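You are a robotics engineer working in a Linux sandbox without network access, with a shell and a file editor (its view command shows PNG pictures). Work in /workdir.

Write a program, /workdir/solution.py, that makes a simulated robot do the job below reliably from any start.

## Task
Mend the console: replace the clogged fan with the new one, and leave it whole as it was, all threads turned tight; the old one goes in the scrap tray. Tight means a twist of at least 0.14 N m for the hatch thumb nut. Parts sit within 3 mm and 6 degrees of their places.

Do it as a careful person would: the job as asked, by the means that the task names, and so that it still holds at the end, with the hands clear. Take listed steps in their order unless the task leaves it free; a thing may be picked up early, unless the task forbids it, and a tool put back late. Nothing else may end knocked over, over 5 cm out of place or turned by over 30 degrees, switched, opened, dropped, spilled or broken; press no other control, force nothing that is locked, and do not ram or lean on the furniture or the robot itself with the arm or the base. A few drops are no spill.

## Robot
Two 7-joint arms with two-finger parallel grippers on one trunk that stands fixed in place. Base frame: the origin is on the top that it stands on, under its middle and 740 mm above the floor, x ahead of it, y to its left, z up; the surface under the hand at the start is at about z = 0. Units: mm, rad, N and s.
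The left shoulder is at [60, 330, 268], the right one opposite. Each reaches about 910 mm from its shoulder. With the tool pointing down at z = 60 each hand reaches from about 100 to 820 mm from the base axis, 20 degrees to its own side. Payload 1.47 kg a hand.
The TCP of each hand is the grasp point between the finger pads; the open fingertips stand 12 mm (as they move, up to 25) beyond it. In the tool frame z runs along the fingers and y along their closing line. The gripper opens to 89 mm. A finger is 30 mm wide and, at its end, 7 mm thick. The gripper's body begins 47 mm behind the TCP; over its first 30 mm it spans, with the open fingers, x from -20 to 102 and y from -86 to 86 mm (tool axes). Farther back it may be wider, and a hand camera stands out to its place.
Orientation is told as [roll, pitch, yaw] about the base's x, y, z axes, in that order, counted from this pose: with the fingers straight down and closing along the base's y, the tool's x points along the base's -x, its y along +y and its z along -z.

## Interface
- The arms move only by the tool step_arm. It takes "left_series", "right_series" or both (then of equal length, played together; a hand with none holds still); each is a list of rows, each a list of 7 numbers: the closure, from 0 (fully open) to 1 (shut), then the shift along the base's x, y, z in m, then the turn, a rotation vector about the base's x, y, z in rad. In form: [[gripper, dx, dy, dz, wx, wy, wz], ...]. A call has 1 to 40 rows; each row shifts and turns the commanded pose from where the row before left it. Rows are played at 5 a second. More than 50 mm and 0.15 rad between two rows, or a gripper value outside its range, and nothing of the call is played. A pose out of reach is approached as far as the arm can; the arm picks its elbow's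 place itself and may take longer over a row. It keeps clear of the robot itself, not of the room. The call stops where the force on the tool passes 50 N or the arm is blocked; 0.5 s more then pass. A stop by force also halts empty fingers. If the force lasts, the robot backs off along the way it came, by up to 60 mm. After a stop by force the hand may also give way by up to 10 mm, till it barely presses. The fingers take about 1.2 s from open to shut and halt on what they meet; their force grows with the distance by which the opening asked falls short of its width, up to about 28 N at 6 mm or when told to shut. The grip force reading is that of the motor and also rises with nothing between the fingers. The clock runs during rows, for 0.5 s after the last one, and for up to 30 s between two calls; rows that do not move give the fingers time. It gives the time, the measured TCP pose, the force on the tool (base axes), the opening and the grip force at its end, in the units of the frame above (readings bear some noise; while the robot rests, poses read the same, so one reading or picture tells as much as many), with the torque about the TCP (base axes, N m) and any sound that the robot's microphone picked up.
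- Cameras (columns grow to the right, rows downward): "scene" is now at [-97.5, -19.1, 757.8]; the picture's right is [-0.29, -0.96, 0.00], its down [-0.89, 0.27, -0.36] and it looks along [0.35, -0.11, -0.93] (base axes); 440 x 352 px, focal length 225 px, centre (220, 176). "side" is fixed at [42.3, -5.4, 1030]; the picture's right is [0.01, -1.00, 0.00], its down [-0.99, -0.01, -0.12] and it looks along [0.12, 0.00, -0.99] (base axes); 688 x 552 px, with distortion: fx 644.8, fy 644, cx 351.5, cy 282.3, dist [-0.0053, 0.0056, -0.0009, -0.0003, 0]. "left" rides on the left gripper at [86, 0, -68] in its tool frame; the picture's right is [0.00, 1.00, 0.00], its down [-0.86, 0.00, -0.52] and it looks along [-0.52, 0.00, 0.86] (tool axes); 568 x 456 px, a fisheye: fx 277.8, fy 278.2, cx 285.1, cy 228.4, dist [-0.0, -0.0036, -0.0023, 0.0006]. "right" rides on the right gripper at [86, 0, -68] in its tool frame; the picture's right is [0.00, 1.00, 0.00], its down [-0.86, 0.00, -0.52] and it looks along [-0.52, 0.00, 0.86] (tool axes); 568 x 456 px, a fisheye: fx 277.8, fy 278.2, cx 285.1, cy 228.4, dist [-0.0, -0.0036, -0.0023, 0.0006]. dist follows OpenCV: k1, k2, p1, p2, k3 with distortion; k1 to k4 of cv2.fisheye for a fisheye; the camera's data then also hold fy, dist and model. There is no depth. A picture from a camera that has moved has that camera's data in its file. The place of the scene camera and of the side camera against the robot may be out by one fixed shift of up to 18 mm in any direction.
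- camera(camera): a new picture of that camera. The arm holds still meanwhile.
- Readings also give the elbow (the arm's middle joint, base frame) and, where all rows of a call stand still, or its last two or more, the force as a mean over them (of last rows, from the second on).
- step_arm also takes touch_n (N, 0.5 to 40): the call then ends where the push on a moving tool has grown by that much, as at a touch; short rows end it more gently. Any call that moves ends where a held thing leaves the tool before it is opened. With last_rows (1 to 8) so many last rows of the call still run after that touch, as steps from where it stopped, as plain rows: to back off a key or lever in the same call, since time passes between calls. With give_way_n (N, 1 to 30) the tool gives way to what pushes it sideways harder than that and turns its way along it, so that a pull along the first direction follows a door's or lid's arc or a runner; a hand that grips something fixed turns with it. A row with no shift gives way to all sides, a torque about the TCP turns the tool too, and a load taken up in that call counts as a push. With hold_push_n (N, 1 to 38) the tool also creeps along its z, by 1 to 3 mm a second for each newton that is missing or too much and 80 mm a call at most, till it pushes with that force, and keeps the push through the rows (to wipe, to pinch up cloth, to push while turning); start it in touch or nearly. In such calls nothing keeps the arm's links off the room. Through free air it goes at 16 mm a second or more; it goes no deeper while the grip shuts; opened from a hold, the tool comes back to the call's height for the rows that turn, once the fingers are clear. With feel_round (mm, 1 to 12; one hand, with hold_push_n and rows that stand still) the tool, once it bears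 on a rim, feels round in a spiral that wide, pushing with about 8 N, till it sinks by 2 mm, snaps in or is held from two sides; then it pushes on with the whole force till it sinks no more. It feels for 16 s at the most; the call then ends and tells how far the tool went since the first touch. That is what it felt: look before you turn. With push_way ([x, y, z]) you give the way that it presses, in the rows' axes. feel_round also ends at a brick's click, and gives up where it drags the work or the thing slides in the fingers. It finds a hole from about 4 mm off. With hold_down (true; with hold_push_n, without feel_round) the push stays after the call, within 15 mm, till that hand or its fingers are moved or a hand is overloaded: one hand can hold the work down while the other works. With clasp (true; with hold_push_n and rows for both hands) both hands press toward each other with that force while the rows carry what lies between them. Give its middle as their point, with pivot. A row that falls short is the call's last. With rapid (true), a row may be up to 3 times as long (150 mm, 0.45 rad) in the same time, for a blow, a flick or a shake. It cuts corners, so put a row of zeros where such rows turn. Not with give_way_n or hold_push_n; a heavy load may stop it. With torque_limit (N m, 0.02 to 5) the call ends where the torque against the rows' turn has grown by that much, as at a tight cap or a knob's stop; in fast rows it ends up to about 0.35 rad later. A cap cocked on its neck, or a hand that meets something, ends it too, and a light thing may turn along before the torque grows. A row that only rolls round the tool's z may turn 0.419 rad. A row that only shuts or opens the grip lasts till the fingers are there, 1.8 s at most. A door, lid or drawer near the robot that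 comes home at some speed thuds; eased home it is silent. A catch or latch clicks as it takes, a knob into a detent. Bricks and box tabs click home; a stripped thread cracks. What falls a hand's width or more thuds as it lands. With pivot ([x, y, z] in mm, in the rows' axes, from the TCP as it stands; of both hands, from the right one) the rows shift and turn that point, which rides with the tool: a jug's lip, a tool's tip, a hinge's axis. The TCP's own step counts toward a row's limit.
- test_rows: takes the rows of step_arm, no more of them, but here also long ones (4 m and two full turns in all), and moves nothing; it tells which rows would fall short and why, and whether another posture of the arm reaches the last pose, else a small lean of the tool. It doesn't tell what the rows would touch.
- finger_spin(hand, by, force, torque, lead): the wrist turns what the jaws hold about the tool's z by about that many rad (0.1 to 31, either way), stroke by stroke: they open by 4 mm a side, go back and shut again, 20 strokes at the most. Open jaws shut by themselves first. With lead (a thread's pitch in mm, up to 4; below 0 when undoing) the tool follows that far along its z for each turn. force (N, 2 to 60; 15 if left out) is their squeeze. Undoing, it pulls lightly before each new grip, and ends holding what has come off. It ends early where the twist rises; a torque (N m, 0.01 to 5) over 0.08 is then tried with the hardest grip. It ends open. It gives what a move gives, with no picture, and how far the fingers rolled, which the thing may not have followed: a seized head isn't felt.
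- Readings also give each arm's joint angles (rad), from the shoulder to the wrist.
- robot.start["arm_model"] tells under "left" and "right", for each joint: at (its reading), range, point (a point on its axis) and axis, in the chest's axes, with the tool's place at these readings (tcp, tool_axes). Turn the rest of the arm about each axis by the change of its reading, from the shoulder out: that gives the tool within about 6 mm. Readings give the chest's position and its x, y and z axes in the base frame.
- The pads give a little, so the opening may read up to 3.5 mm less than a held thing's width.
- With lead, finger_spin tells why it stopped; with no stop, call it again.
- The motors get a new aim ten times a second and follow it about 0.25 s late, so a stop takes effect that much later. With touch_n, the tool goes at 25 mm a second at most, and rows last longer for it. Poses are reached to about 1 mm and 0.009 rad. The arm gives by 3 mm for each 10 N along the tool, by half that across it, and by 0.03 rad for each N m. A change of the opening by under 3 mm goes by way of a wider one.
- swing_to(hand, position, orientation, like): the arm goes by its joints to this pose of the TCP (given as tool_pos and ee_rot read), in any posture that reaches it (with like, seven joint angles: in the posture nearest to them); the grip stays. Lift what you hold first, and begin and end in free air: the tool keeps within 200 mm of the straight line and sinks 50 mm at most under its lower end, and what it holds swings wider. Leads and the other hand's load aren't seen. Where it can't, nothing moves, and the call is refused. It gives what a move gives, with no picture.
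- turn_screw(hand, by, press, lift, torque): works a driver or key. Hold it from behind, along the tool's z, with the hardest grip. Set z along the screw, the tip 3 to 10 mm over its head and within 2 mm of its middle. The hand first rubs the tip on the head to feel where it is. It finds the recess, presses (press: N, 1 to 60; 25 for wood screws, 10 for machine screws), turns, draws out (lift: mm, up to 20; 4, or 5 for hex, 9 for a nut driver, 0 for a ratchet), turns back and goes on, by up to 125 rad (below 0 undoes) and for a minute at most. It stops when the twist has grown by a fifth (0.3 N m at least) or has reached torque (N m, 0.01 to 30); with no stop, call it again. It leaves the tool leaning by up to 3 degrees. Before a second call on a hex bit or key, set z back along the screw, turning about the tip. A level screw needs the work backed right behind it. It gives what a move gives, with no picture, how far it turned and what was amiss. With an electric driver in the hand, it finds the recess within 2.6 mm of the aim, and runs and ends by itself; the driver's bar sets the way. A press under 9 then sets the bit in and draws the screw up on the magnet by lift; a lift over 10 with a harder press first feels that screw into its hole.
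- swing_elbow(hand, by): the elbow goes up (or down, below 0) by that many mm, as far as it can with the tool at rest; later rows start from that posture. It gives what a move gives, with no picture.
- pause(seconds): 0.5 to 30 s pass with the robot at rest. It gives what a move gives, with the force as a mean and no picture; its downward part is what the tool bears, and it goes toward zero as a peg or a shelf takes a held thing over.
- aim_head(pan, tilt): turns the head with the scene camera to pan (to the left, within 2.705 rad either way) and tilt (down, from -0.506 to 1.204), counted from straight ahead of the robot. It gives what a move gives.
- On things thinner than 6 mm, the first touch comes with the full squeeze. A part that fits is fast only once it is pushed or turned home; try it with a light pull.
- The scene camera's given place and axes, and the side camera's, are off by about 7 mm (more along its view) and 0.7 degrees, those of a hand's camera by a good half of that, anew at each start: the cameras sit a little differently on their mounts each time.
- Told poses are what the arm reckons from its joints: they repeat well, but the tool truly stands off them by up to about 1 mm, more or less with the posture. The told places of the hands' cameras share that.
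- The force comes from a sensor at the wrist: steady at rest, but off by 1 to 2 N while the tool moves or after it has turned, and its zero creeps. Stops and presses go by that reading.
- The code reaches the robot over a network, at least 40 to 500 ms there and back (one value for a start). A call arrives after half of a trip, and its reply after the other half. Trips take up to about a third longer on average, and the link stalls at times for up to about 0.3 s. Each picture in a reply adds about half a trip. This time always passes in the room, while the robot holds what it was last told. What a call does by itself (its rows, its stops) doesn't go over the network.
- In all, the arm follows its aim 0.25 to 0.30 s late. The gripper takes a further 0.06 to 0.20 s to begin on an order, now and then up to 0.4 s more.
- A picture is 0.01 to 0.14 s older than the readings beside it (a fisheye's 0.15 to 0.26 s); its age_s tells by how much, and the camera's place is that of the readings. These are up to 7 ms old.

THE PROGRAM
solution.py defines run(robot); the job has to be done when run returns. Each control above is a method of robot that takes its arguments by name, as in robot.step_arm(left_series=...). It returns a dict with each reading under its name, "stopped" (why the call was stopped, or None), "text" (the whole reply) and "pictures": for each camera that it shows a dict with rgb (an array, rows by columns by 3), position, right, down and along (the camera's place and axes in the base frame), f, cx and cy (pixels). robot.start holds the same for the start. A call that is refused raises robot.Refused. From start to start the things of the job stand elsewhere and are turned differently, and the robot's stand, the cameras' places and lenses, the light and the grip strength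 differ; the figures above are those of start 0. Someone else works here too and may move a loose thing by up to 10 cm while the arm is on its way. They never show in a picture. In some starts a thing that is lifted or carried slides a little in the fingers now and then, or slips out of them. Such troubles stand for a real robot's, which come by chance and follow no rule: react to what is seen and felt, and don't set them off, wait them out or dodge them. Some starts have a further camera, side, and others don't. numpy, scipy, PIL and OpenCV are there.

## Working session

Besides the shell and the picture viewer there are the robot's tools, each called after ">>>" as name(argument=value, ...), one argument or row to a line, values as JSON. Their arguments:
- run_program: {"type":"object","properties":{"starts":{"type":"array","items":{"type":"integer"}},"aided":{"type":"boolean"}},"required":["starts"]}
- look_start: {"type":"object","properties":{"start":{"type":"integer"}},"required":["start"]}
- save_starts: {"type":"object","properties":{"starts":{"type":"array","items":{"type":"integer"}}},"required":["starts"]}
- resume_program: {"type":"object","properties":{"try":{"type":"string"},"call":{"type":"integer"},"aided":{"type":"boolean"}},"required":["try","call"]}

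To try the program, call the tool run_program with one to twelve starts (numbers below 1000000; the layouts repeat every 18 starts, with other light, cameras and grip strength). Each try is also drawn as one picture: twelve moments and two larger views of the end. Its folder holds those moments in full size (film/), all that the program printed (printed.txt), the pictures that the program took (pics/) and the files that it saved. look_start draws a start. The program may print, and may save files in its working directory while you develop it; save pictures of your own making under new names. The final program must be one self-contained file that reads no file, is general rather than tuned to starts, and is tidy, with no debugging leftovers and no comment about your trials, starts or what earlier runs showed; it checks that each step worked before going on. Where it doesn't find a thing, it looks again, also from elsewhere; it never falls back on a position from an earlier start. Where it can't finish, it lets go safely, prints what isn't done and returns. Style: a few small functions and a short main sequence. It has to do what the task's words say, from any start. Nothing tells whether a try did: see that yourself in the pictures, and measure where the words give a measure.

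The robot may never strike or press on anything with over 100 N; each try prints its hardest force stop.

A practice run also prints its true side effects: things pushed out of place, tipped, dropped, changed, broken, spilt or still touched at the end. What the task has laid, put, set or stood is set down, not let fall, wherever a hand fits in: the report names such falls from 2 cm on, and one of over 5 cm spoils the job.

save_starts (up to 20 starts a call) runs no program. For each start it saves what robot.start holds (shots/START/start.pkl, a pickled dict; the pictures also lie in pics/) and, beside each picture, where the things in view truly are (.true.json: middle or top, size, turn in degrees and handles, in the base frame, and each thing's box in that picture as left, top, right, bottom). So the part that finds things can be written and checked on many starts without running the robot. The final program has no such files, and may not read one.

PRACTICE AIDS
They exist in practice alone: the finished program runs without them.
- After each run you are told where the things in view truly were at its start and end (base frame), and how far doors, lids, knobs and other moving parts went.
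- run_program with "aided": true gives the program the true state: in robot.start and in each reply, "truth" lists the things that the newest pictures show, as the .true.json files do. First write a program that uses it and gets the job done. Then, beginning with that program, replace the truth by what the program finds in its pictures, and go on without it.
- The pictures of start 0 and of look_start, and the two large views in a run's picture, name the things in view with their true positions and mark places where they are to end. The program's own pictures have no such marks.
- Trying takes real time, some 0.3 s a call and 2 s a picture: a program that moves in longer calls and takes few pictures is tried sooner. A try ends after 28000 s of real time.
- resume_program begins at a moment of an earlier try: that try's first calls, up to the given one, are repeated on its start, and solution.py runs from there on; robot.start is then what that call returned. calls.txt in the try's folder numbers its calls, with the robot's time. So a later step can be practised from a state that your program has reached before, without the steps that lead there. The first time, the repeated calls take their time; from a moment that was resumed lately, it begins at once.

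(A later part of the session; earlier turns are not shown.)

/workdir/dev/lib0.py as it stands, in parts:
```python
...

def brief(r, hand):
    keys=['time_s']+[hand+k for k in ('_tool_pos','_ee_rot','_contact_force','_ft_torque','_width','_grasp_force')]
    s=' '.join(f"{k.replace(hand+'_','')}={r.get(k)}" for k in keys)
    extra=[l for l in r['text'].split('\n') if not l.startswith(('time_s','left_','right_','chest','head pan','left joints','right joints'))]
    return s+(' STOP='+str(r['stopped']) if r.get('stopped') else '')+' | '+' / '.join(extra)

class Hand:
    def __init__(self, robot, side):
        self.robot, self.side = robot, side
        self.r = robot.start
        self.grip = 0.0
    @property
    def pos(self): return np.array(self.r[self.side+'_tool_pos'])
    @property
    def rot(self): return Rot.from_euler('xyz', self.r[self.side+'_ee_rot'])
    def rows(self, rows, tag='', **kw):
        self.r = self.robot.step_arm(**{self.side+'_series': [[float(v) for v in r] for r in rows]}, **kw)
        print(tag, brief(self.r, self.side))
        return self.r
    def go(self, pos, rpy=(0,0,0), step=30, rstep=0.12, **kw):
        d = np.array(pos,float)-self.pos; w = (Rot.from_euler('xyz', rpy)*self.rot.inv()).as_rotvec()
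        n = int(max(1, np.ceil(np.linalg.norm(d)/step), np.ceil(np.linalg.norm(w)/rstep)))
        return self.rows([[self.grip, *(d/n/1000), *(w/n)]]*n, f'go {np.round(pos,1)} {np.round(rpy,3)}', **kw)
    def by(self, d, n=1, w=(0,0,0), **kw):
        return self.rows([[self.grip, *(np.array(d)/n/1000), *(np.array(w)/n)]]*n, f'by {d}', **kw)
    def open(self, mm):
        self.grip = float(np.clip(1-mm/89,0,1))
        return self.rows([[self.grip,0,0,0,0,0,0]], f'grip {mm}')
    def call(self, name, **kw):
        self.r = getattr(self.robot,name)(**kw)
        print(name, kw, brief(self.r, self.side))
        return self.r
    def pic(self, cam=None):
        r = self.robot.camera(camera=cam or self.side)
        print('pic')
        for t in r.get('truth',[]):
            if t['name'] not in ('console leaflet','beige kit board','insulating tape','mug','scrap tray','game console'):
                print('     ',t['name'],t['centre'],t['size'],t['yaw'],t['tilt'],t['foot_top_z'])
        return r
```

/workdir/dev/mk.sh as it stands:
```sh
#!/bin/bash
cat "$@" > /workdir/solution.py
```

```bash
cd /workdir; d=$(ls -d runs/* | tail -1); cat $d/printed.txt; ls $d/pics; cat $d/calls.txt | tail -3
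```

```text
go [ 383 -420  343] [0 0 0] time_s=3.0 tool_pos=[383.5, -420.6, 343.3] ee_rot=[0.003, 0.0, 0.002] contact_force=[0.0, 0.0, -0.2] ft_torque=[-0.01, 0.0, -0.01] width=88.9 grasp_force=0.0 | 
go [300  45 250] [0 0 0] time_s=5.4 tool_pos=[300.5, 45.3, 249.6] ee_rot=[0.003, 0.0, 0.002] contact_force=[0.4, 0.0, 0.4] ft_torque=[-0.01, 0.06, -0.01] width=88.9 grasp_force=0.1 | 
pic
      new fan [123.0, 210.0, 11.0] [50.0, 50.0, 15.0] -8.0 7 [0.0, 22.0]
      service hatch [237.0, 45.0, 83.0] [176.0, 132.0, 19.0] -90.0 0 [74.0, 93.0]
      hatch thumb nut [237.0, 120.0, 85.0] [22.0, 22.0, 17.0] -90.0 0 [77.0, 94.0]
      hatch thumb nut [237.0, -30.0, 85.0] [22.0, 22.0, 17.0] -90.0 0 [77.0, 94.0]
go [260  45 160] [0 0 0] time_s=7.7 tool_pos=[261.3, 44.4, 160.4] ee_rot=[0.0, 0.0, 0.0] contact_force=[-0.1, 0.0, 0.1] ft_torque=[0.0, -0.02, 0.0] width=88.9 grasp_force=0.0 | 
pic
      new fan [123.0, 210.0, 11.0] [50.0, 50.0, 15.0] -8.0 7 [0.0, 22.0]
      service hatch [237.0, 45.0, 83.0] [176.0, 132.0, 19.0] -90.0 0 [74.0, 93.0]
      hatch thumb nut [237.0, 120.0, 85.0] [22.0, 22.0, 17.0] -90.0 0 [77.0, 94.0]
      hatch thumb nut [237.0, -30.0, 85.0] [22.0, 22.0, 17.0] -90.0 0 [77.0, 94.0]
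by [0, 0, 0] time_s=9.4 tool_pos=[260.0, 45.1, 160.2] ee_rot=[0.0, 0.0, 0.0] contact_force=[0.0, -0.2, 0.1] ft_torque=[0.03, -0.01, 0.0] width=88.9 grasp_force=0.1 | 
by [0, 0, 0] time_s=10.2 tool_pos=[260.1, 45.0, 160.3] ee_rot=[0.0, 0.0, 0.0] contact_force=[0.0, -0.1, 0.2] ft_torque=[0.01, 0.0, -0.01] width=88.9 grasp_force=0.0 | 
by [1, 0, 0] time_s=10.9 tool_pos=[261.1, 44.6, 160.4] ee_rot=[0.0, 0.0, 0.0] contact_force=[-0.1, -0.2, 0.4] ft_torque=[0.03, -0.01, -0.01] width=88.9 grasp_force=0.1 | 
by [1, 0, 0] time_s=11.7 tool_pos=[262.4, 45.4, 160.3] ee_rot=[0.0, 0.0, 0.0] contact_force=[-0.1, 0.0, 0.1] ft_torque=[-0.01, -0.02, -0.01] width=88.9 grasp_force=0.0 | 
by [-1, 0, 0] time_s=12.5 tool_pos=[261.1, 44.6, 160.2] ee_rot=[0.0, 0.0, 0.0] contact_force=[-0.2, 0.3, 0.1] ft_torque=[-0.04, -0.02, -0.02] width=88.9 grasp_force=0.0 | 
by [-1, 0, 0] time_s=13.3 tool_pos=[260.4, 44.9, 160.0] ee_rot=[0.0, 0.0, 0.0] contact_force=[0.1, 0.1, 0.2] ft_torque=[0.0, 0.02, -0.01] width=88.9 grasp_force=0.0 | 
by [0, 0, 0] time_s=14.1 tool_pos=[260.5, 44.8, 160.2] ee_rot=[0.0, 0.0, 0.0] contact_force=[0.0, 0.0, 0.2] ft_torque=[0.0, 0.0, 0.0] width=88.9 grasp_force=0.1 | 
go [237 120 140] [0 0 0] time_s=15.3 tool_pos=[236.2, 120.1, 140.6] ee_rot=[-0.002, -0.002, 0.0] contact_force=[-0.1, 0.2, 0.1] ft_torque=[-0.02, 0.01, 0.0] width=88.9 grasp_force=0.0 | 
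pic
      new fan [123.0, 210.0, 11.0] [50.0, 50.0, 15.0] -8.0 7 [0.0, 22.0]
      service hatch [237.0, 45.0, 83.0] [176.0, 132.0, 19.0] -90.0 0 [74.0, 93.0]
      hatch thumb nut [237.0, 120.0, 85.0] [22.0, 22.0, 17.0] -90.0 0 [77.0, 94.0]
      hatch thumb nut [237.0, -30.0, 85.0] [22.0, 22.0, 17.0] -90.0 0 [77.0, 94.0]
grip 70 time_s=16.7 tool_pos=[236.7, 120.1, 140.9] ee_rot=[0.0, -0.002, 0.0] contact_force=[0.0, -0.4, 0.0] ft_torque=[0.06, 0.0, -0.02] width=69.8 grasp_force=0.1 | 
grip 50 time_s=17.9 tool_pos=[236.7, 120.1, 140.8] ee_rot=[0.0, -0.002, 0.0] contact_force=[-0.2, -0.4, 0.0] ft_torque=[0.06, -0.02, -0.02] width=50.0 grasp_force=0.1 | 
grip 40 time_s=18.9 tool_pos=[236.7, 120.1, 140.8] ee_rot=[0.0, -0.002, 0.0] contact_force=[-0.1, -0.4, 0.0] ft_torque=[0.07, -0.01, -0.02] width=40.0 grasp_force=0.0 | 
grip 22 time_s=20.1 tool_pos=[236.7, 120.1, 140.7] ee_rot=[0.0, -0.002, 0.0] contact_force=[-0.1, -0.3, -0.1] ft_torque=[0.04, 0.0, -0.02] width=22.0 grasp_force=0.0 | 
grip 0 time_s=21.5 tool_pos=[236.7, 120.1, 140.7] ee_rot=[0.0, -0.002, 0.0] contact_force=[-0.1, -0.3, 0.0] ft_torque=[0.05, 0.01, -0.02] width=0.0 grasp_force=22.6 | 
grip 40 time_s=22.9 tool_pos=[236.7, 120.1, 140.7] ee_rot=[0.0, -0.002, 0.0] contact_force=[-0.1, -0.2, -0.1] ft_torque=[0.03, -0.01, -0.03] width=40.0 grasp_force=0.1 | 
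go [237 120 104] [0 0 0] time_s=24.9 tool_pos=[237.2, 120.7, 103.5] ee_rot=[0.0, 0.0, 0.0] contact_force=[0.1, 0.1, 0.4] ft_torque=[-0.02, 0.0, 0.02] width=40.0 grasp_force=0.1 | 
pic
      new fan [123.0, 210.0, 11.0] [50.0, 50.0, 15.0] -8.0 7 [0.0, 22.0]
      service hatch [237.0, 45.0, 83.0] [176.0, 132.0, 19.0] -90.0 0 [74.0, 93.0]
      hatch thumb nut [237.0, 120.0, 85.0] [22.0, 22.0, 17.0] -90.0 0 [77.0, 94.0]
      hatch thumb nut [237.0, -30.0, 85.0] [22.0, 22.0, 17.0] -90.0 0 [77.0, 94.0]
finger_spin {'hand': 'left', 'by': -20, 'lead': -1.0} time_s=90.9 tool_pos=[236.7, 120.0, 106.0] ee_rot=[0.0, -0.007, -0.876] contact_force=[0.1, 0.1, -1.2] ft_torque=[-0.03, 0.0, 0.02] width=32.8 grasp_force=0.0 | fingers rolled: -17.977 / strokes: 6
pic
      new fan [123.0, 210.0, 11.0] [50.0, 50.0, 15.0] -8.0 7 [0.0, 22.0]
      service hatch [237.0, 45.0, 84.0] [176.0, 132.0, 19.0] -90.0 0 [74.0, 93.0]
      hatch thumb nut [237.0, 120.0, 88.0] [22.0, 22.0, 17.0] -141.0 0 [79.0, 96.0]
      hatch thumb nut [237.0, -30.0, 85.0] [22.0, 22.0, 17.0] -90.0 0 [77.0, 94.0]
000_left.json
000_left.png
000_right.json
000_right.png
000_scene.json
000_scene.png
000_side.json
000_side.png
004_left.json
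004_left.png
006_left.json
006_left.png
016_left.json
016_left.png
026_left.json
026_left.png
029_left.json
029_left.png
22 25.0 s camera
23 90.9 s finger_spin
24 91.0 s camera
```

```bash
cd /workdir; cat > dev/grid.py <<'E'
import cv2,sys,numpy as np,glob
# usage: grid.py run cols scale id id ...
run=sorted(glob.glob(f'/workdir/runs/{sys.argv[1]}*'))[-1]; cols=int(sys.argv[2]); s=float(sys.argv[3])
fs=[]
for k in sys.argv[4:]:
    fs+=sorted(glob.glob(f'{run}/pics/{k}*.png'))
ims=[]
for f in fs:
    im=cv2.imread(f); 
    if im.shape[:2]!=(456,568):
        c=np.zeros((456,568,3),np.uint8); k=min(456/im.shape[0],568/im.shape[1]); im=cv2.resize(im,None,fx=k,fy=k,interpolation=cv2.INTER_AREA)[:456,:568]; c[:im.shape[0],:im.shape[1]]=im; im=c
    im=cv2.resize(im,None,fx=s,fy=s,interpolation=cv2.INTER_CUBIC if s>1 else cv2.INTER_AREA)
    cv2.putText(im,f.split('/')[-1][:-4],(4,16),0,0.55,(0,255,255),1); ims.append(im)
while len(ims)%cols: ims.append(np.zeros_like(ims[0]))
cv2.imwrite('/workdir/pics/g.png',np.vstack([np.hstack(ims[i:i+cols]) for i in range(0,len(ims),cols)]))
E
python3 dev/grid.py 004 2 1.3 004 006 016 026
```

```text
(no output)
```

View /workdir/pics/g.png

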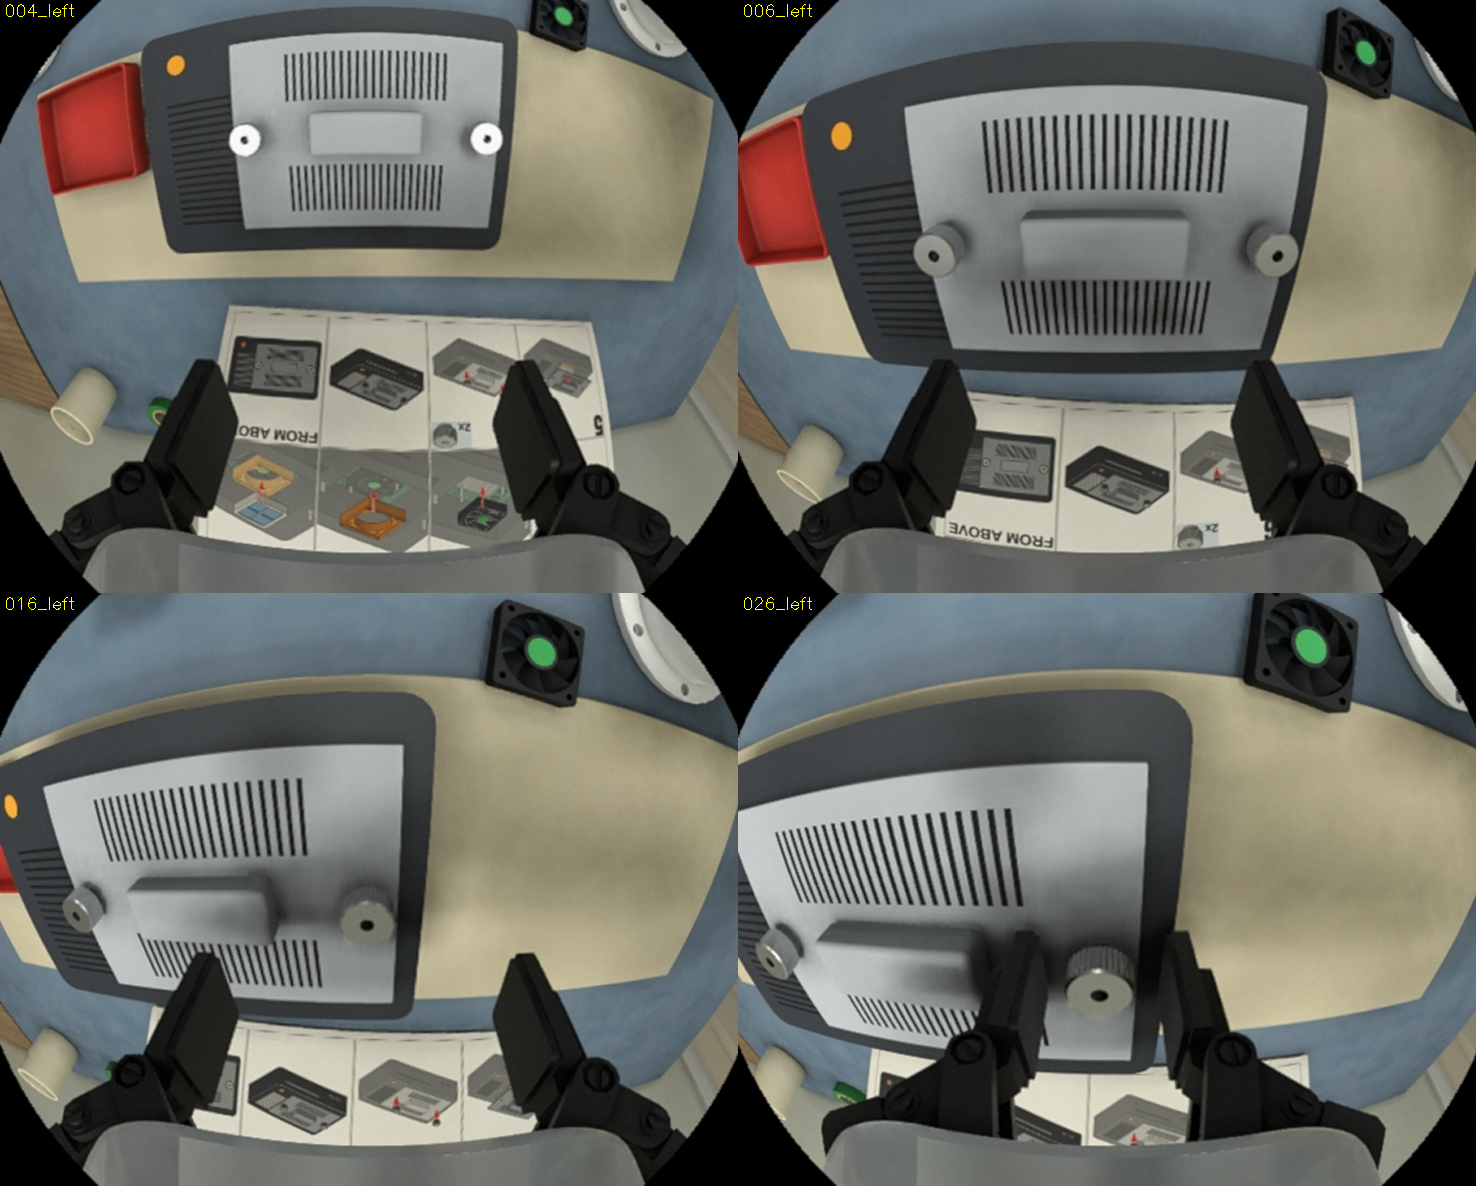

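```bash
cd /workdir; cat > dev/e2.py <<'E'

def run(robot):
    L=Hand(robot,'left')
    L.call('pause',seconds=0.5)
    for i in range(3):
        r=L.call('finger_spin',hand='left',by=-31,lead=-1.0)
        if r['left_grasp_force']>3: break
    L.pic()
E
dev/mk.sh dev/lib0.py dev/e2.py
```

```text
(no output)
```

>>> resume_program(
  try="004_start0",
  call=24,
  aided=true,
)

```text
start 0: the program ran to its end; ended at 194 s after 4 calls; force stops 0; side effects: gc nut0 is still touched; picture: runs/005_start0/film.png
truly, at the start (base frame, mm): new fan middle [123.0, 210.0, 11.0], turned -8.0 degrees; service hatch middle [237.0, 45.0, 83.0], turned -90.0 degrees; hatch thumb nut middle [237.0, 120.0, 85.0], turned -90.0 degrees; hatch thumb nut middle [237.0, -30.0, 85.0], turned -90.0 degrees; scrap tray top [207.0, -225.0, 10.0], turned -90.0 degrees; console leaflet middle [524.0, 101.0, 133.0], turned -94.0 degrees; game console middle [237.0, 15.0, 47.0], turned -90.0 degrees; beige kit board middle [262.0, 60.0, 3.0], turned -90.0 degrees; scrap tray middle [207.0, -225.0, 20.0], turned -90.0 degrees; insulating tape middle [610.0, -260.0, 10.0], turned -90.0 degrees
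truly, at the end (base frame, mm): new fan middle [123.0, 210.0, 11.0], turned -8.0 degrees; service hatch middle [237.0, 45.0, 84.0], turned -90.0 degrees; hatch thumb nut middle [237.0, 120.0, 97.0], turned 59.0 degrees; hatch thumb nut middle [237.0, -30.0, 85.0], turned -90.0 degrees; scrap tray top [207.0, -225.0, 10.0], turned -90.0 degrees; beige kit board middle [262.0, 60.0, 3.0], turned -90.0 degrees; game console middle [237.0, 15.0, 47.0], turned -90.0 degrees; console leaflet middle [524.0, 101.0, 133.0], turned -94.0 degrees; mug middle [580.0, -400.0, 48.0], turned -50.0 degrees; scrap tray middle [207.0, -225.0, 20.0], turned -90.0 degrees; insulating tape middle [610.0, -260.0, 10.0], turned -90.0 degrees
pause {'seconds': 0.5} time_s=92.1 tool_pos=[236.7, 120.1, 106.2] ee_rot=[0.0, -0.007, -0.876] contact_force=[0.0, 0.0, -1.2] ft_torque=[0.0, -0.02, 0.02] width=32.8 grasp_force=0.1 | 
finger_spin {'hand': 'left', 'by': -31, 'lead': -1.0} time_s=164.0 tool_pos=[236.8, 119.6, 108.0] ee_rot=[0.005, -0.005, -0.534] contact_force=[0.3, 0.5, -0.8] ft_torque=[-0.07, 0.03, 0.02] width=32.8 grasp_force=0.0 | fingers rolled: -16.057 / strokes: 6
finger_spin {'hand': 'left', 'by': -31, 'lead': -1.0} time_s=193.7 tool_pos=[236.8, 119.9, 114.3] ee_rot=[0.0, -0.007, -0.534] contact_force=[0.1, 0.3, -1.2] ft_torque=[-0.04, -0.01, 0.02] width=22.0 grasp_force=28.0 STOP=it has come off its thread and is still held | fingers rolled: -6.283 / strokes: 3 / stopped: it has come off its thread and is still held
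pic
      new fan [123.0, 210.0, 11.0] [50.0, 50.0, 15.0] -8.0 7 [0.0, 22.0]
      service hatch [237.0, 45.0, 84.0] [176.0, 132.0, 19.0] -90.0 0 [74.0, 93.0]
      hatch thumb nut [237.0, 120.0, 97.0] [22.0, 22.0, 17.0] 59.0 1 [88.0, 105.0]
      hatch thumb nut [237.0, -30.0, 85.0] [22.0, 22.0, 17.0] -90.0 0 [77.0, 94.0]
```

```bash
cd /workdir; cat > dev/e3.py <<'E'

def run(robot):
    L=Hand(robot,'left'); L.grip=1.0
    L.call('pause',seconds=0.5)
    L.by([0,0,40],4)
    L.go([237,120,160]); L.pic()
    L.go([340,200,160]); L.go([340,200,45]); L.go([340,200,25],step=2,touch_n=4); L.open(40); L.go([340,200,160]); L.pic()
    L.go([237,-30,160]); L.go([237,-30,103.5],step=10,touch_n=5)
    for i in range(5):
        r=L.call('finger_spin',hand='left',by=-31,lead=-1.0)
        if r['left_grasp_force']>3: break
    L.grip=1.0
    L.by([0,0,40],4)
    L.go([237,-30,160]); L.go([340,260,160]); L.go([340,260,45]); L.go([340,260,25],step=2,touch_n=4); L.open(50); L.go([340,260,160]); L.pic()
    L.go([260,45,160]); L.pic()
    L.go([237,45,160],[0,0,np.pi/2]); L.pic()
    L.go([237,45,103],[0,0,np.pi/2],step=10,touch_n=5); L.open(0); L.pic()
    L.by([0,0,20],8); L.call('pause',seconds=0.5);  L.by([0,0,40],4); L.pic()
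    L.go([237,45,170],[0,0,0.7]);L.go([260,380,170],[0,0,0]); L.go([260,380,45],[0,0,0]); L.go([260,380,25],[0,0,0],step=2,touch_n=4); L.open(70); L.go([260,380,160]); L.pic()
    for p in ([323,45,200],[260,45,160],[237,45,120]):
        L.go(p); L.pic()
    L.go([237,45,150],[0,0.5,0]); L.pic()
E
dev/mk.sh dev/lib0.py dev/e3.py
```

```text
(no output)
```

>>> resume_program(
  try="005_start0",
  call=28,
  aided=true,
)

```text
start 0: the program ran to its end; ended at 251 s after 47 calls; force stops 0; side effects: none; picture: runs/006_start0/film.png
truly, at the start (base frame, mm): new fan middle [123.0, 210.0, 11.0], turned -8.0 degrees; service hatch middle [237.0, 45.0, 83.0], turned -90.0 degrees; hatch thumb nut middle [237.0, 120.0, 85.0], turned -90.0 degrees; hatch thumb nut middle [237.0, -30.0, 85.0], turned -90.0 degrees; scrap tray top [207.0, -225.0, 10.0], turned -90.0 degrees; console leaflet middle [524.0, 101.0, 133.0], turned -94.0 degrees; game console middle [237.0, 15.0, 47.0], turned -90.0 degrees; beige kit board middle [262.0, 60.0, 3.0], turned -90.0 degrees; scrap tray middle [207.0, -225.0, 20.0], turned -90.0 degrees; insulating tape middle [610.0, -260.0, 10.0], turned -90.0 degrees
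truly, at the end (base frame, mm): new fan middle [123.0, 210.0, 11.0], turned -8.0 degrees; service hatch middle [237.0, 45.0, 84.0], turned -90.0 degrees; hatch thumb nut middle [341.0, 200.0, 15.0], turned 89.0 degrees; hatch thumb nut middle [237.0, -30.0, 85.0], turned -90.0 degrees; scrap tray top [207.0, -225.0, 10.0], turned -90.0 degrees; game console middle [237.0, 15.0, 47.0], turned -90.0 degrees; beige kit board middle [262.0, 60.0, 3.0], turned -90.0 degrees; console leaflet middle [524.0, 101.0, 133.0], turned -94.0 degrees; scrap tray middle [207.0, -225.0, 20.0], turned -90.0 degrees; mug middle [580.0, -400.0, 48.0], turned -50.0 degrees; insulating tape middle [610.0, -260.0, 10.0], turned -90.0 degrees
contact_force=[0.2, 0.3, -0.2] ft_torque=[-0.04, 0.04, -0.02] width=69.5 grasp_force=0.0 | left hand out of reach, approached as far as the arm can: row 12 (row 12: the arm would meet the robot's body; short by 14.0 mm and 0.0 rad)
pic
      new fan [123.0, 210.0, 11.0] [50.0, 50.0, 15.0] -8.0 7 [0.0, 22.0]
      service hatch [237.0, 45.0, 84.0] [176.0, 132.0, 19.0] -90.0 0 [74.0, 93.0]
      hatch thumb nut [341.0, 200.0, 15.0] [22.0, 22.0, 17.0] 89.0 0 [6.0, 23.0]
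      hatch thumb nut [237.0, -30.0, 85.0] [22.0, 22.0, 17.0] -90.0 0 [77.0, 94.0]
go [260  45 160] [0 0 0] time_s=248.6 tool_pos=[319.8, 59.3, 198.0] ee_rot=[0.002, 0.001, 0.0] contact_force=[0.0, -0.1, -0.2] ft_torque=[0.01, 0.01, 0.0] width=69.5 grasp_force=0.0 | left hand out of reach, approached as far as the arm can: row 1 (row 1: the arm would meet the robot's body; short by 24.0 mm and 0.0 rad)
pic
      new fan [123.0, 210.0, 11.0] [50.0, 50.0, 15.0] -8.0 7 [0.0, 22.0]
      service hatch [237.0, 45.0, 84.0] [176.0, 132.0, 19.0] -90.0 0 [74.0, 93.0]
      hatch thumb nut [341.0, 200.0, 15.0] [22.0, 22.0, 17.0] 89.0 0 [6.0, 23.0]
      hatch thumb nut [237.0, -30.0, 85.0] [22.0, 22.0, 17.0] -90.0 0 [77.0, 94.0]
go [237  45 120] [0 0 0] time_s=249.5 tool_pos=[319.8, 59.2, 198.0] ee_rot=[0.002, 0.001, 0.0] contact_force=[0.0, -0.1, -0.2] ft_torque=[0.01, 0.01, 0.0] width=69.5 grasp_force=0.1 | left hand out of reach, approached as far as the arm can: row 1 (row 1: the arm would meet the robot's body; short by 29.0 mm and 0.0 rad)
pic
      new fan [123.0, 210.0, 11.0] [50.0, 50.0, 15.0] -8.0 7 [0.0, 22.0]
      service hatch [237.0, 45.0, 84.0] [176.0, 132.0, 19.0] -90.0 0 [74.0, 93.0]
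      hatch thumb nut [341.0, 200.0, 15.0] [22.0, 22.0, 17.0] 89.0 0 [6.0, 23.0]
      hatch thumb nut [237.0, -30.0, 85.0] [22.0, 22.0, 17.0] -90.0 0 [77.0, 94.0]
go [237  45 150] [0.  0.5 0. ] time_s=251.0 tool_pos=[274.6, 50.9, 172.3] ee_rot=[0.0, 0.277, 0.0] contact_force=[0.8, -0.1, -0.8] ft_torque=[0.01, 0.13, -0.01] width=69.5 grasp_force=0.2 | left hand out of reach, approached as far as the arm can: row 3 (row 3: the arm would meet the robot's body; short by 5.0 mm and 0.017 rad)
pic
      new fan [123.0, 210.0, 11.0] [50.0, 50.0, 15.0] -8.0 7 [0.0, 22.0]
      service hatch [237.0, 45.0, 84.0] [176.0, 132.0, 19.0] -90.0 0 [74.0, 93.0]
      hatch thumb nut [341.0, 200.0, 15.0] [22.0, 22.0, 17.0] 89.0 0 [6.0, 23.0]
      hatch thumb nut [237.0, -30.0, 85.0] [22.0, 22.0, 17.0] -90.0 0 [77.0, 94.0]
```

```bash
cd /workdir; d=$(ls -d runs/* | tail -1); grep -v '^     ' $d/printed.txt | sed 's/ee_rot/rot/; s/contact_force/F/; s/ft_torque/T/; s/grasp_force/gf/; s/time_s/t/; s/tool_pos/p/' | head -38 | cut -c1-260; ls $d/pics | grep png; tail -1 $d/calls.txt
```

```text
pause {'seconds': 0.5} t=195.2 p=[236.8, 120.1, 114.4] rot=[0.002, -0.007, -0.534] F=[0.1, 0.2, -1.3] T=[-0.03, -0.02, 0.03] width=22.0 gf=28.4 | 
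by [0, 0, 40] t=196.6 p=[236.4, 120.4, 154.4] rot=[0.0, -0.007, -0.534] F=[0.5, 0.2, -1.2] T=[-0.03, 0.06, 0.02] width=22.0 gf=27.6 | 
go [237 120 160] [0 0 0] t=198.2 p=[236.7, 119.4, 158.9] rot=[0.004, 0.002, 0.0] F=[0.5, 0.7, -0.3] T=[-0.1, 0.06, 0.02] width=22.0 gf=28.1 | 
pic
go [340 200 160] [0 0 0] t=199.9 p=[341.0, 200.1, 160.5] rot=[-0.003, 0.0, 0.007] F=[0.2, 0.0, -0.2] T=[-0.01, 0.02, 0.02] width=22.0 gf=28.8 | 
go [340 200  45] [0 0 0] t=201.3 p=[340.2, 200.1, 44.8] rot=[-0.004, -0.004, -0.003] F=[0.5, 0.1, 0.3] T=[0.0, 0.07, 0.02] width=22.0 gf=27.8 | 
go [340 200  25] [0 0 0] t=203.6 p=[340.4, 200.3, 32.1] rot=[-0.004, -0.004, -0.001] F=[0.0, 0.1, 0.2] T=[-0.01, 0.02, 0.0] width=22.0 gf=27.6 STOP=stopped in row 8 (left hand): the force on the tool changed by as much as was asked; the commanded pose now lies
grip 40 t=204.8 p=[340.4, 200.3, 32.1] rot=[-0.004, -0.004, -0.001] F=[0.2, 0.1, -0.2] T=[-0.02, 0.02, 0.0] width=39.6 gf=0.0 | 
go [340 200 160] [0 0 0] t=206.4 p=[339.0, 199.5, 160.3] rot=[0.007, 0.004, -0.002] F=[0.1, 0.3, -0.4] T=[-0.05, 0.01, -0.02] width=39.6 gf=0.1 | 
pic
go [237 -30 160] [0 0 0] t=208.1 p=[293.7, 96.0, 159.8] rot=[0.005, 0.002, 0.0] F=[0.2, 0.4, -0.2] T=[-0.06, 0.03, -0.01] width=39.6 gf=0.1 | left hand out of reach, approached as far as the arm can: row 5 (row 5: the arm would meet the robot's body; short by 
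go [237.  -30.  103.5] [0 0 0] t=208.9 p=[293.8, 96.5, 159.9] rot=[0.003, 0.003, 0.0] F=[0.0, -0.1, -0.1] T=[0.01, 0.01, 0.0] width=39.6 gf=0.0 | left hand out of reach, approached as far as the arm can: row 1 (row 1: the arm would meet the robot's body; short
finger_spin {'hand': 'left', 'by': -31, 'lead': -1.0} t=211.6 p=[293.8, 96.5, 159.8] rot=[0.003, 0.003, 0.0] F=[0.2, 0.0, -0.3] T=[0.0, 0.03, 0.0] width=0.0 gf=22.5 STOP=the jaws are shut, and hold nothing | fingers rolled: 0.0 / strokes: 0 / stopped: the jaws
by [0, 0, 40] t=213.0 p=[293.5, 96.8, 200.0] rot=[0.003, 0.002, 0.0] F=[0.0, 0.1, -0.4] T=[-0.02, -0.01, 0.0] width=0.0 gf=22.6 | 
go [237 -30 160] [0 0 0] t=213.8 p=[292.6, 93.8, 198.6] rot=[0.005, 0.003, 0.0] F=[0.1, 0.0, -0.2] T=[0.0, 0.01, 0.0] width=0.0 gf=22.2 | left hand out of reach, approached as far as the arm can: row 1 (row 1: the arm would meet the robot's body; short by 27.0
go [340 260 160] [0 0 0] t=215.6 p=[340.2, 260.5, 160.7] rot=[-0.005, -0.002, -0.002] F=[-0.3, -0.6, -0.4] T=[0.07, -0.03, 0.01] width=0.0 gf=22.7 | 
go [340 260  45] [0 0 0] t=217.0 p=[339.7, 260.0, 45.2] rot=[-0.002, 0.004, 0.0] F=[-0.1, -0.3, -0.1] T=[0.02, -0.01, 0.01] width=0.0 gf=23.0 | 
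go [340 260  25] [0 0 0] t=219.6 p=[340.0, 260.0, 30.5] rot=[0.007, -0.002, 0.0] F=[0.4, -0.2, 0.5] T=[0.06, 0.02, 0.0] width=0.0 gf=23.1 STOP=stopped in row 10 (left hand): the force on the tool changed by as much as was asked; the commanded pose now lies on 
grip 50 t=221.2 p=[340.4, 259.7, 29.9] rot=[0.009, -0.002, 0.0] F=[0.0, -0.1, -0.2] T=[0.02, -0.01, 0.0] width=49.7 gf=0.0 | 
go [340 260 160] [0 0 0] t=222.8 p=[339.0, 260.8, 160.5] rot=[-0.002, -0.003, 0.002] F=[-0.4, -0.1, -0.1] T=[0.04, -0.05, 0.0] width=49.7 gf=0.1 | 
pic
go [260  45 160] [0 0 0] t=224.8 p=[282.7, 104.8, 159.5] rot=[0.0, 0.001, 0.002] F=[0.0, -0.1, 0.2] T=[0.02, 0.01, -0.01] width=49.7 gf=0.1 | left hand out of reach, approached as far as the arm can: row 6 (row 6: the arm would meet the robot's body; short by 
pic
go [237  45 160] [0.    0.    1.571] t=225.7 p=[282.3, 105.0, 159.5] rot=[-0.004, 0.0, 0.011] F=[-0.3, -0.3, 0.1] T=[0.06, -0.03, -0.01] width=49.7 gf=0.0 | left hand out of reach, approached as far as the arm can: row 1 (row 1: the arm would meet the robot's 
pic
go [237  45 103] [0.    0.    1.571] t=226.9 p=[282.3, 105.0, 159.5] rot=[-0.004, 0.0, 0.011] F=[0.0, 0.0, 0.1] T=[0.01, 0.0, 0.0] width=49.7 gf=0.1 | left hand out of reach, approached as far as the arm can: row 1 (row 1: the arm would meet the robot's body; 
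grip 0 t=228.5 p=[282.3, 105.0, 159.4] rot=[-0.004, 0.0, 0.011] F=[0.1, 0.1, 0.1] T=[-0.01, 0.02, 0.0] width=0.0 gf=17.4 | 
pic
by [0, 0, 20] t=230.8 p=[282.1, 105.5, 179.6] rot=[-0.004, 0.0, 0.011] F=[0.0, 0.1, -0.2] T=[-0.02, -0.01, -0.01] width=0.0 gf=17.3 | 
pause {'seconds': 0.5} t=231.9 p=[282.0, 105.5, 179.5] rot=[-0.004, 0.0, 0.011] F=[0.0, 0.0, -0.1] T=[0.0, 0.0, -0.01] width=0.0 gf=17.7 | 
by [0, 0, 40] t=233.3 p=[282.4, 104.8, 220.4] rot=[-0.004, -0.002, 0.009] F=[0.2, -0.1, 0.0] T=[0.01, 0.03, -0.01] width=0.0 gf=17.8 | 
pic
go [237  45 170] [0.  0.  0.7] t=234.2 p=[282.1, 104.3, 218.8] rot=[-0.002, 0.0, 0.011] F=[-0.2, 0.0, -0.3] T=[-0.01, -0.03, 0.0] width=0.0 gf=17.3 | left hand out of reach, approached as far as the arm can: row 1 (row 1: the arm would meet the robot's body; s
go [260 380 170] [0 0 0] t=235.8 p=[271.6, 236.0, 195.5] rot=[-0.006, 0.0, 0.011] F=[0.4, -0.4, -0.1] T=[0.06, 0.06, 0.01] width=0.0 gf=16.8 | left hand out of reach, approached as far as the arm can: row 5 (row 5: the arm would meet the robot's body; short by
go [260 380  45] [0 0 0] t=238.3 p=[259.8, 379.9, 45.5] rot=[-0.002, 0.003, 0.0] F=[-0.2, 0.1, -0.1] T=[0.0, -0.05, 0.0] width=0.0 gf=17.9 | 
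go [260 380  25] [0 0 0] t=241.1 p=[259.4, 379.8, 31.7] rot=[0.002, 0.002, 0.0] F=[-0.2, 0.0, -0.1] T=[0.01, -0.03, -0.01] width=0.0 gf=17.4 | 
grip 70 t=242.9 p=[259.4, 379.9, 31.6] rot=[0.002, 0.002, 0.0] F=[-0.2, 0.1, -0.1] T=[-0.01, -0.02, -0.01] width=69.5 gf=0.0 | 
go [260 380 160] [0 0 0] t=244.5 p=[260.4, 379.7, 160.8] rot=[0.003, -0.002, 0.0] F=[0.1, 0.0, -0.3] T=[-0.01, 0.02, 0.0] width=69.5 gf=0.0 | 
037_left.png
041_left.png
048_left.png
060_left.png
062_left.png
064_left.png
068_left.png
072_left.png
080_left.png
082_left.png
084_left.png
086_left.png
088_left.png
75 251.1 s camera
```

```bash
cd /workdir; python3 - <<'E'
s=open('dev/lib0.py').read()
a=s.index('def brief'); b=s.index('class Hand')
s=s[:a]+'''_log=open('log.txt','w')
def print(*a):
    _log.write(' '.join(str(x) for x in a)+'\\n'); _log.flush()
def brief(r, hand):
    keys=[('t','time_s')]+[(a,hand+k) for a,k in (('p','_tool_pos'),('r','_ee_rot'),('F','_contact_force'),('T','_ft_torque'),('w','_width'),('g','_grasp_force'),('q','_joint angles'),('e','_elbow'))]
    s=' '.join(f"{a}={r.get(k)}".replace(', ',',') for a,k in keys)
    extra=[l for l in r['text'].split('\\n') if not l.startswith(('time_s','left_','right_','chest','head pan','left joints','right joints'))]
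    return s+' | '+' / '.join(extra)

'''+s[b:]
open('dev/lib0.py','w').write(s)
E
cat > dev/e4.py <<'E'

def run(robot):
    L=Hand(robot,'left'); L.grip=0.55
    L.call('pause',seconds=0.5)
    L.go([237,-30,160])
    print(robot.test_rows(left_series=[[0.55,-0.05,-0.12,0,0,0,0]])['text'])
    L.call('swing_elbow',hand='left',by=-40)
    L.go([237,-30,160])
    L.pic('scene'); L.pic('side')
E
dev/mk.sh dev/lib0.py dev/e4.py; grep -n "" runs/006_start0/calls.txt | sed -n 36,42p
```

```text
36:36 204.8 s step_arm
37:37 206.4 s step_arm
38:38 206.5 s camera
39:39 208.1 s step_arm
40:40 208.9 s step_arm
41:41 211.6 s finger_spin
42:42 213.0 s step_arm
```

>>> resume_program(
  try="006_start0",
  call=38,
)

```text
start 0: the program ran to its end; ended at 211 s after 7 calls; force stops 0; side effects: none; picture: runs/007_start0/film.png
truly, at the start (base frame, mm): new fan middle [123.0, 210.0, 11.0], turned -8.0 degrees; service hatch middle [237.0, 45.0, 83.0], turned -90.0 degrees; hatch thumb nut middle [237.0, 120.0, 85.0], turned -90.0 degrees; hatch thumb nut middle [237.0, -30.0, 85.0], turned -90.0 degrees; scrap tray top [207.0, -225.0, 10.0], turned -90.0 degrees; console leaflet middle [524.0, 101.0, 133.0], turned -94.0 degrees; game console middle [237.0, 15.0, 47.0], turned -90.0 degrees; beige kit board middle [262.0, 60.0, 3.0], turned -90.0 degrees; scrap tray middle [207.0, -225.0, 20.0], turned -90.0 degrees; insulating tape middle [610.0, -260.0, 10.0], turned -90.0 degrees
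truly, at the end (base frame, mm): new fan middle [123.0, 210.0, 11.0], turned -8.0 degrees; service hatch middle [237.0, 45.0, 84.0], turned -90.0 degrees; hatch thumb nut middle [341.0, 200.0, 15.0], turned 89.0 degrees; hatch thumb nut middle [237.0, -30.0, 85.0], turned -90.0 degrees; scrap tray top [207.0, -225.0, 10.0], turned -90.0 degrees; game console middle [237.0, 15.0, 47.0], turned -90.0 degrees; beige kit board middle [262.0, 60.0, 3.0], turned -90.0 degrees; console leaflet middle [524.0, 101.0, 133.0], turned -94.0 degrees; mug middle [580.0, -400.0, 48.0], turned -50.0 degrees; scrap tray middle [207.0, -225.0, 20.0], turned -90.0 degrees; insulating tape middle [610.0, -260.0, 10.0], turned -90.0 degrees
```

```bash
cd /workdir; d=$(ls -d runs/* | tail -1); ls $d $d/pics; cat $d/log.txt; python3 dev/grid.py 007 2 1.2 0
```

```text
runs/007_start0:
calls.txt
film
film.png
log.txt
pics
printed.txt
solution.py

runs/007_start0/pics:
049_left.json
049_left.png
055_scene.json
055_scene.png
056_side.json
056_side.png
pause {'seconds': 0.5} t=207.6 p=[338.9,199.5,160.1] r=[0.009,0.005,-0.002] F=[-0.1,0.2,-0.7] T=[-0.04,-0.01,-0.01] w=39.6 g=0.1 q=[-0.831,-1.126,1.093,2.604,0.935,1.415,2.789] e=[-76.9,110.9,416.0] | 
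go [237 -30 160] [0 0 0] t=209.2 p=[293.2,96.3,160.0] r=[0.003,0.005,-0.002] F=[0.1,0.2,-0.6] T=[-0.05,0.02,-0.01] w=39.6 g=0.1 q=[-0.642,-1.253,1.155,2.522,1.051,1.545,3.06] e=[-129.0,129.0,380.0] | left hand out of reach, approached as far as the arm can: row 5 (row 5: the arm would meet the robot's body; short by 27.0 mm and 0.0 rad)
left hand would fall short: row 1 (row 1: the arm would meet the robot's body; short by 130.0 mm and 0.0 rad; another posture of the arm reaches the last pose)
swing_elbow {'hand': 'left', 'by': -40} t=210.2 p=[293.4,96.8,160.0] r=[0.002,0.007,-0.001] F=[0.2,0.2,-0.5] T=[-0.04,0.03,0.0] w=39.6 g=0.1 q=[-0.642,-1.251,1.154,2.522,1.051,1.545,3.058] e=[-129.0,129.0,380.0] | left hand out of reach, approached as far as the arm can: row 1
go [237 -30 160] [0 0 0] t=211.0 p=[293.4,96.8,160.0] r=[0.002,0.007,-0.001] F=[0.2,0.1,-0.6] T=[-0.03,0.03,0.0] w=39.6 g=0.0 q=[-0.642,-1.251,1.154,2.522,1.051,1.545,3.058] e=[-129.0,129.0,380.0] | left hand out of reach, approached as far as the arm can: row 1 (row 1: the arm would meet the robot's body; short by 28.0 mm and 0.0 rad)
pic
pic
```

```bash
cd /workdir; cat >> dev/lib0.py <<'E'

from scipy.optimize import least_squares
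def fk(model, q):
    R=np.eye(3); t=np.zeros(3)
    for at,p,a,v in zip(model['at'],model['point'],model['axis'],q):
        Rj=Rot.from_rotvec(np.array(a)/np.linalg.norm(a)*(v-at)).as_matrix(); p=np.array(p)
        t=t+R@(p-Rj@p); R=R@Rj
    return R@np.array(model['tcp'])+t+[0,0,268], R@np.array(model['tool_axes']).T
DOWN=np.diag([-1.,1,-1])
def ik(model, pos, rpy, q7hint=None):
    Rt=Rot.from_euler('xyz',rpy).as_matrix()@DOWN
    sh=np.array(model['point'][0]); sg=model['axis'][0][2]
    q1=sg*np.arctan2(pos[1]-sh[1],pos[0]-sh[0])
    best=None
    for q7 in (-2,0,2):
        def f(q):
            p,R=fk(model,q)
            return np.r_[(p-pos)/100,Rot.from_matrix(R@Rt.T).as_rotvec(),0.05*q[2]]
        lo,hi=np.array(model['range']).T
        s=least_squares(f,[q1,-0.3,0,2.2,0,1.2,q7],bounds=(lo,hi))
        if best is None or s.cost<best.cost: best=s
    return best.x,best.cost
E
cat > dev/t1.py <<'E'
import pickle,sys
exec(open('/workdir/dev/lib0.py').read().replace("def print(","def print_(").replace("open('log.txt','w')","None"))
s=pickle.load(open('/workdir/shots/0/start.pkl','rb'))
for side in ('left','right'):
  m=s['arm_model'][side]
  print(fk(m,s[side+'_joint angles'])[0])
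  for p,y in [([237,-30,104],0),([237,-30,104],1.57),([237,120,104],1.57),([237,120,104],3.14),([237,120,104],-1.57),([287,220,104],1.57),([65,197,25],1.57),([207,-225,40],1.57),([260,380,30],1.57)]:
    q,c=ik(m,np.array(p),[0,0,y]); print(side,p,y,np.round(q,2),round(c,6))
import json; json.dump(s['arm_model'],open('/workdir/dev/model.json','w'))
E
python3 dev/t1.py
```

```text
[374.52616038 272.47861868 362.80303396]
left [237, -30, 104] 0 [ 1.11 -0.03 -0.    2.47 -0.    0.7  -2.03] 0.0
left [237, -30, 104] 1.57 [ 1.11 -0.03 -0.    2.47 -0.    0.7  -0.46] 0.0
left [237, 120, 104] 1.57 [ 0.87 -0.48  0.    2.89 -0.    0.74 -0.7 ] 0.0
left [237, 120, 104] 3.14 [ 0.87 -0.48  0.    2.89 -0.    0.74  0.87] 0.0
left [237, 120, 104] -1.57 [ 0.87 -0.48  0.    2.89 -0.    0.74  2.44] 0.0
left [287, 220, 104] 1.57 [ 0.45 -0.59 -0.    2.95 -0.    0.78 -1.12] 0.0
left [65, 197, 25] 1.57 [ 2.3  -1.91 -1.63  3.16 -1.51  2.01  0.78] 0.014797
left [207, -225, 40] 1.57 [ 1.31  0.59 -0.    1.79 -0.    0.76 -0.26] 0.0
left [260, 380, 30] 1.57 [-0.25 -0.46  0.    3.16  0.    0.46 -1.82] 8.7e-05
[383.04757091 -77.31488447 342.03467533]
right [237, -30, 104] 0 [ 1.04 -0.2  -0.    2.65  0.    0.69 -2.1 ] 0.0
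right [237, -30, 104] 1.57 [ 1.04 -0.2   0.    2.65  0.    0.69  2.61] 0.0
right [237, 120, 104] 1.57 [1.2  0.21 0.   2.16 0.   0.77 2.77] 0.0
right [237, 120, 104] 3.14 [1.2  0.21 0.   2.16 0.   0.77 1.2 ] 0.0
right [237, 120, 104] -1.57 [ 1.2   0.21 -0.    2.16  0.    0.77 -0.38] 0.0
right [287, 220, 104] 1.57 [1.18 0.55 0.   1.66 0.   0.94 2.75] 0.0
right [65, 197, 25] 1.57 [ 1.69  0.5  -0.14  2.01  0.11  0.64  3.05] 2.5e-05
right [207, -225, 40] 1.57 [-0.   -0.97  1.07  3.16  1.07  0.98  1.56] 0.001644
right [260, 380, 30] 1.57 [ 1.3   1.39  0.    0.4  -0.    1.31  2.87] 0.001176
```

```bash
cd /workdir; echo "MODEL=$(python3 -c "import json;print(json.load(open('/workdir/dev/model.json')))")" > dev/model.py
cat >> dev/lib0.py <<'E'
def swing(H,pos,rpy):
    q,c=ik(MODEL[H.side],np.array(pos,float),rpy)
    return H.call('swing_to',hand=H.side,position=[float(v) for v in pos],orientation=[float(v) for v in rpy],like=[round(float(v),3) for v in q])
E
cat > dev/e5.py <<'E'

def run(robot):
    L=Hand(robot,'left'); R=Hand(robot,'right'); L.grip=0.55
    L.call('pause',seconds=0.5)
    swing(L,[300,450,260],[0,0,1.57]); R.r=L.r
    swing(R,[237,-30,200],[0,0,1.6])
    R.open(36)
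    R.go([237,-30,130],[0,0,1.6]);R.go([237,-30,103.5],[0,0,1.6],step=10,touch_n=5)
    n=13; a=0.41
    for k in range(8):
        R.open(0)
        R.rows([[1,0,0,0.001*a/6.283,0,0,a]]*n,'turn')
        R.by([0,0,2]); R.call('pause',seconds=0.5)
        if R.r['right_contact_force'][2]>-2: break
        R.by([0,0,-2])
        R.open(34)
        R.rows([[R.grip,0,0,0,0,0,-a]]*n,'back')
    R.pic()
E
dev/mk.sh dev/lib0.py dev/model.py dev/e5.py
```

```text
(no output)
```

>>> resume_program(
  try="006_start0",
  call=38,
)

```text
start 0: the program ran to its end; ended at 316 s after 60 calls; force stops 0; side effects: gc nut1 is still touched; picture: runs/008_start0/film.png
truly, at the start (base frame, mm): new fan middle [123.0, 210.0, 11.0], turned -8.0 degrees; service hatch middle [237.0, 45.0, 83.0], turned -90.0 degrees; hatch thumb nut middle [237.0, 120.0, 85.0], turned -90.0 degrees; hatch thumb nut middle [237.0, -30.0, 85.0], turned -90.0 degrees; scrap tray top [207.0, -225.0, 10.0], turned -90.0 degrees; console leaflet middle [524.0, 101.0, 133.0], turned -94.0 degrees; game console middle [237.0, 15.0, 47.0], turned -90.0 degrees; beige kit board middle [262.0, 60.0, 3.0], turned -90.0 degrees; scrap tray middle [207.0, -225.0, 20.0], turned -90.0 degrees; insulating tape middle [610.0, -260.0, 10.0], turned -90.0 degrees
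truly, at the end (base frame, mm): new fan middle [122.0, 210.0, 11.0], turned -8.0 degrees; service hatch middle [237.0, 45.0, 84.0], turned -90.0 degrees; hatch thumb nut middle [340.0, 200.0, 15.0], turned 89.0 degrees; hatch thumb nut middle [237.0, -30.0, 94.0], turned -168.0 degrees; scrap tray top [207.0, -225.0, 10.0], turned -90.0 degrees; game console middle [237.0, 15.0, 47.0], turned -90.0 degrees; beige kit board middle [262.0, 60.0, 3.0], turned -90.0 degrees; scrap tray middle [207.0, -225.0, 20.0], turned -90.0 degrees; console leaflet middle [524.0, 101.0, 133.0], turned -94.0 degrees
```

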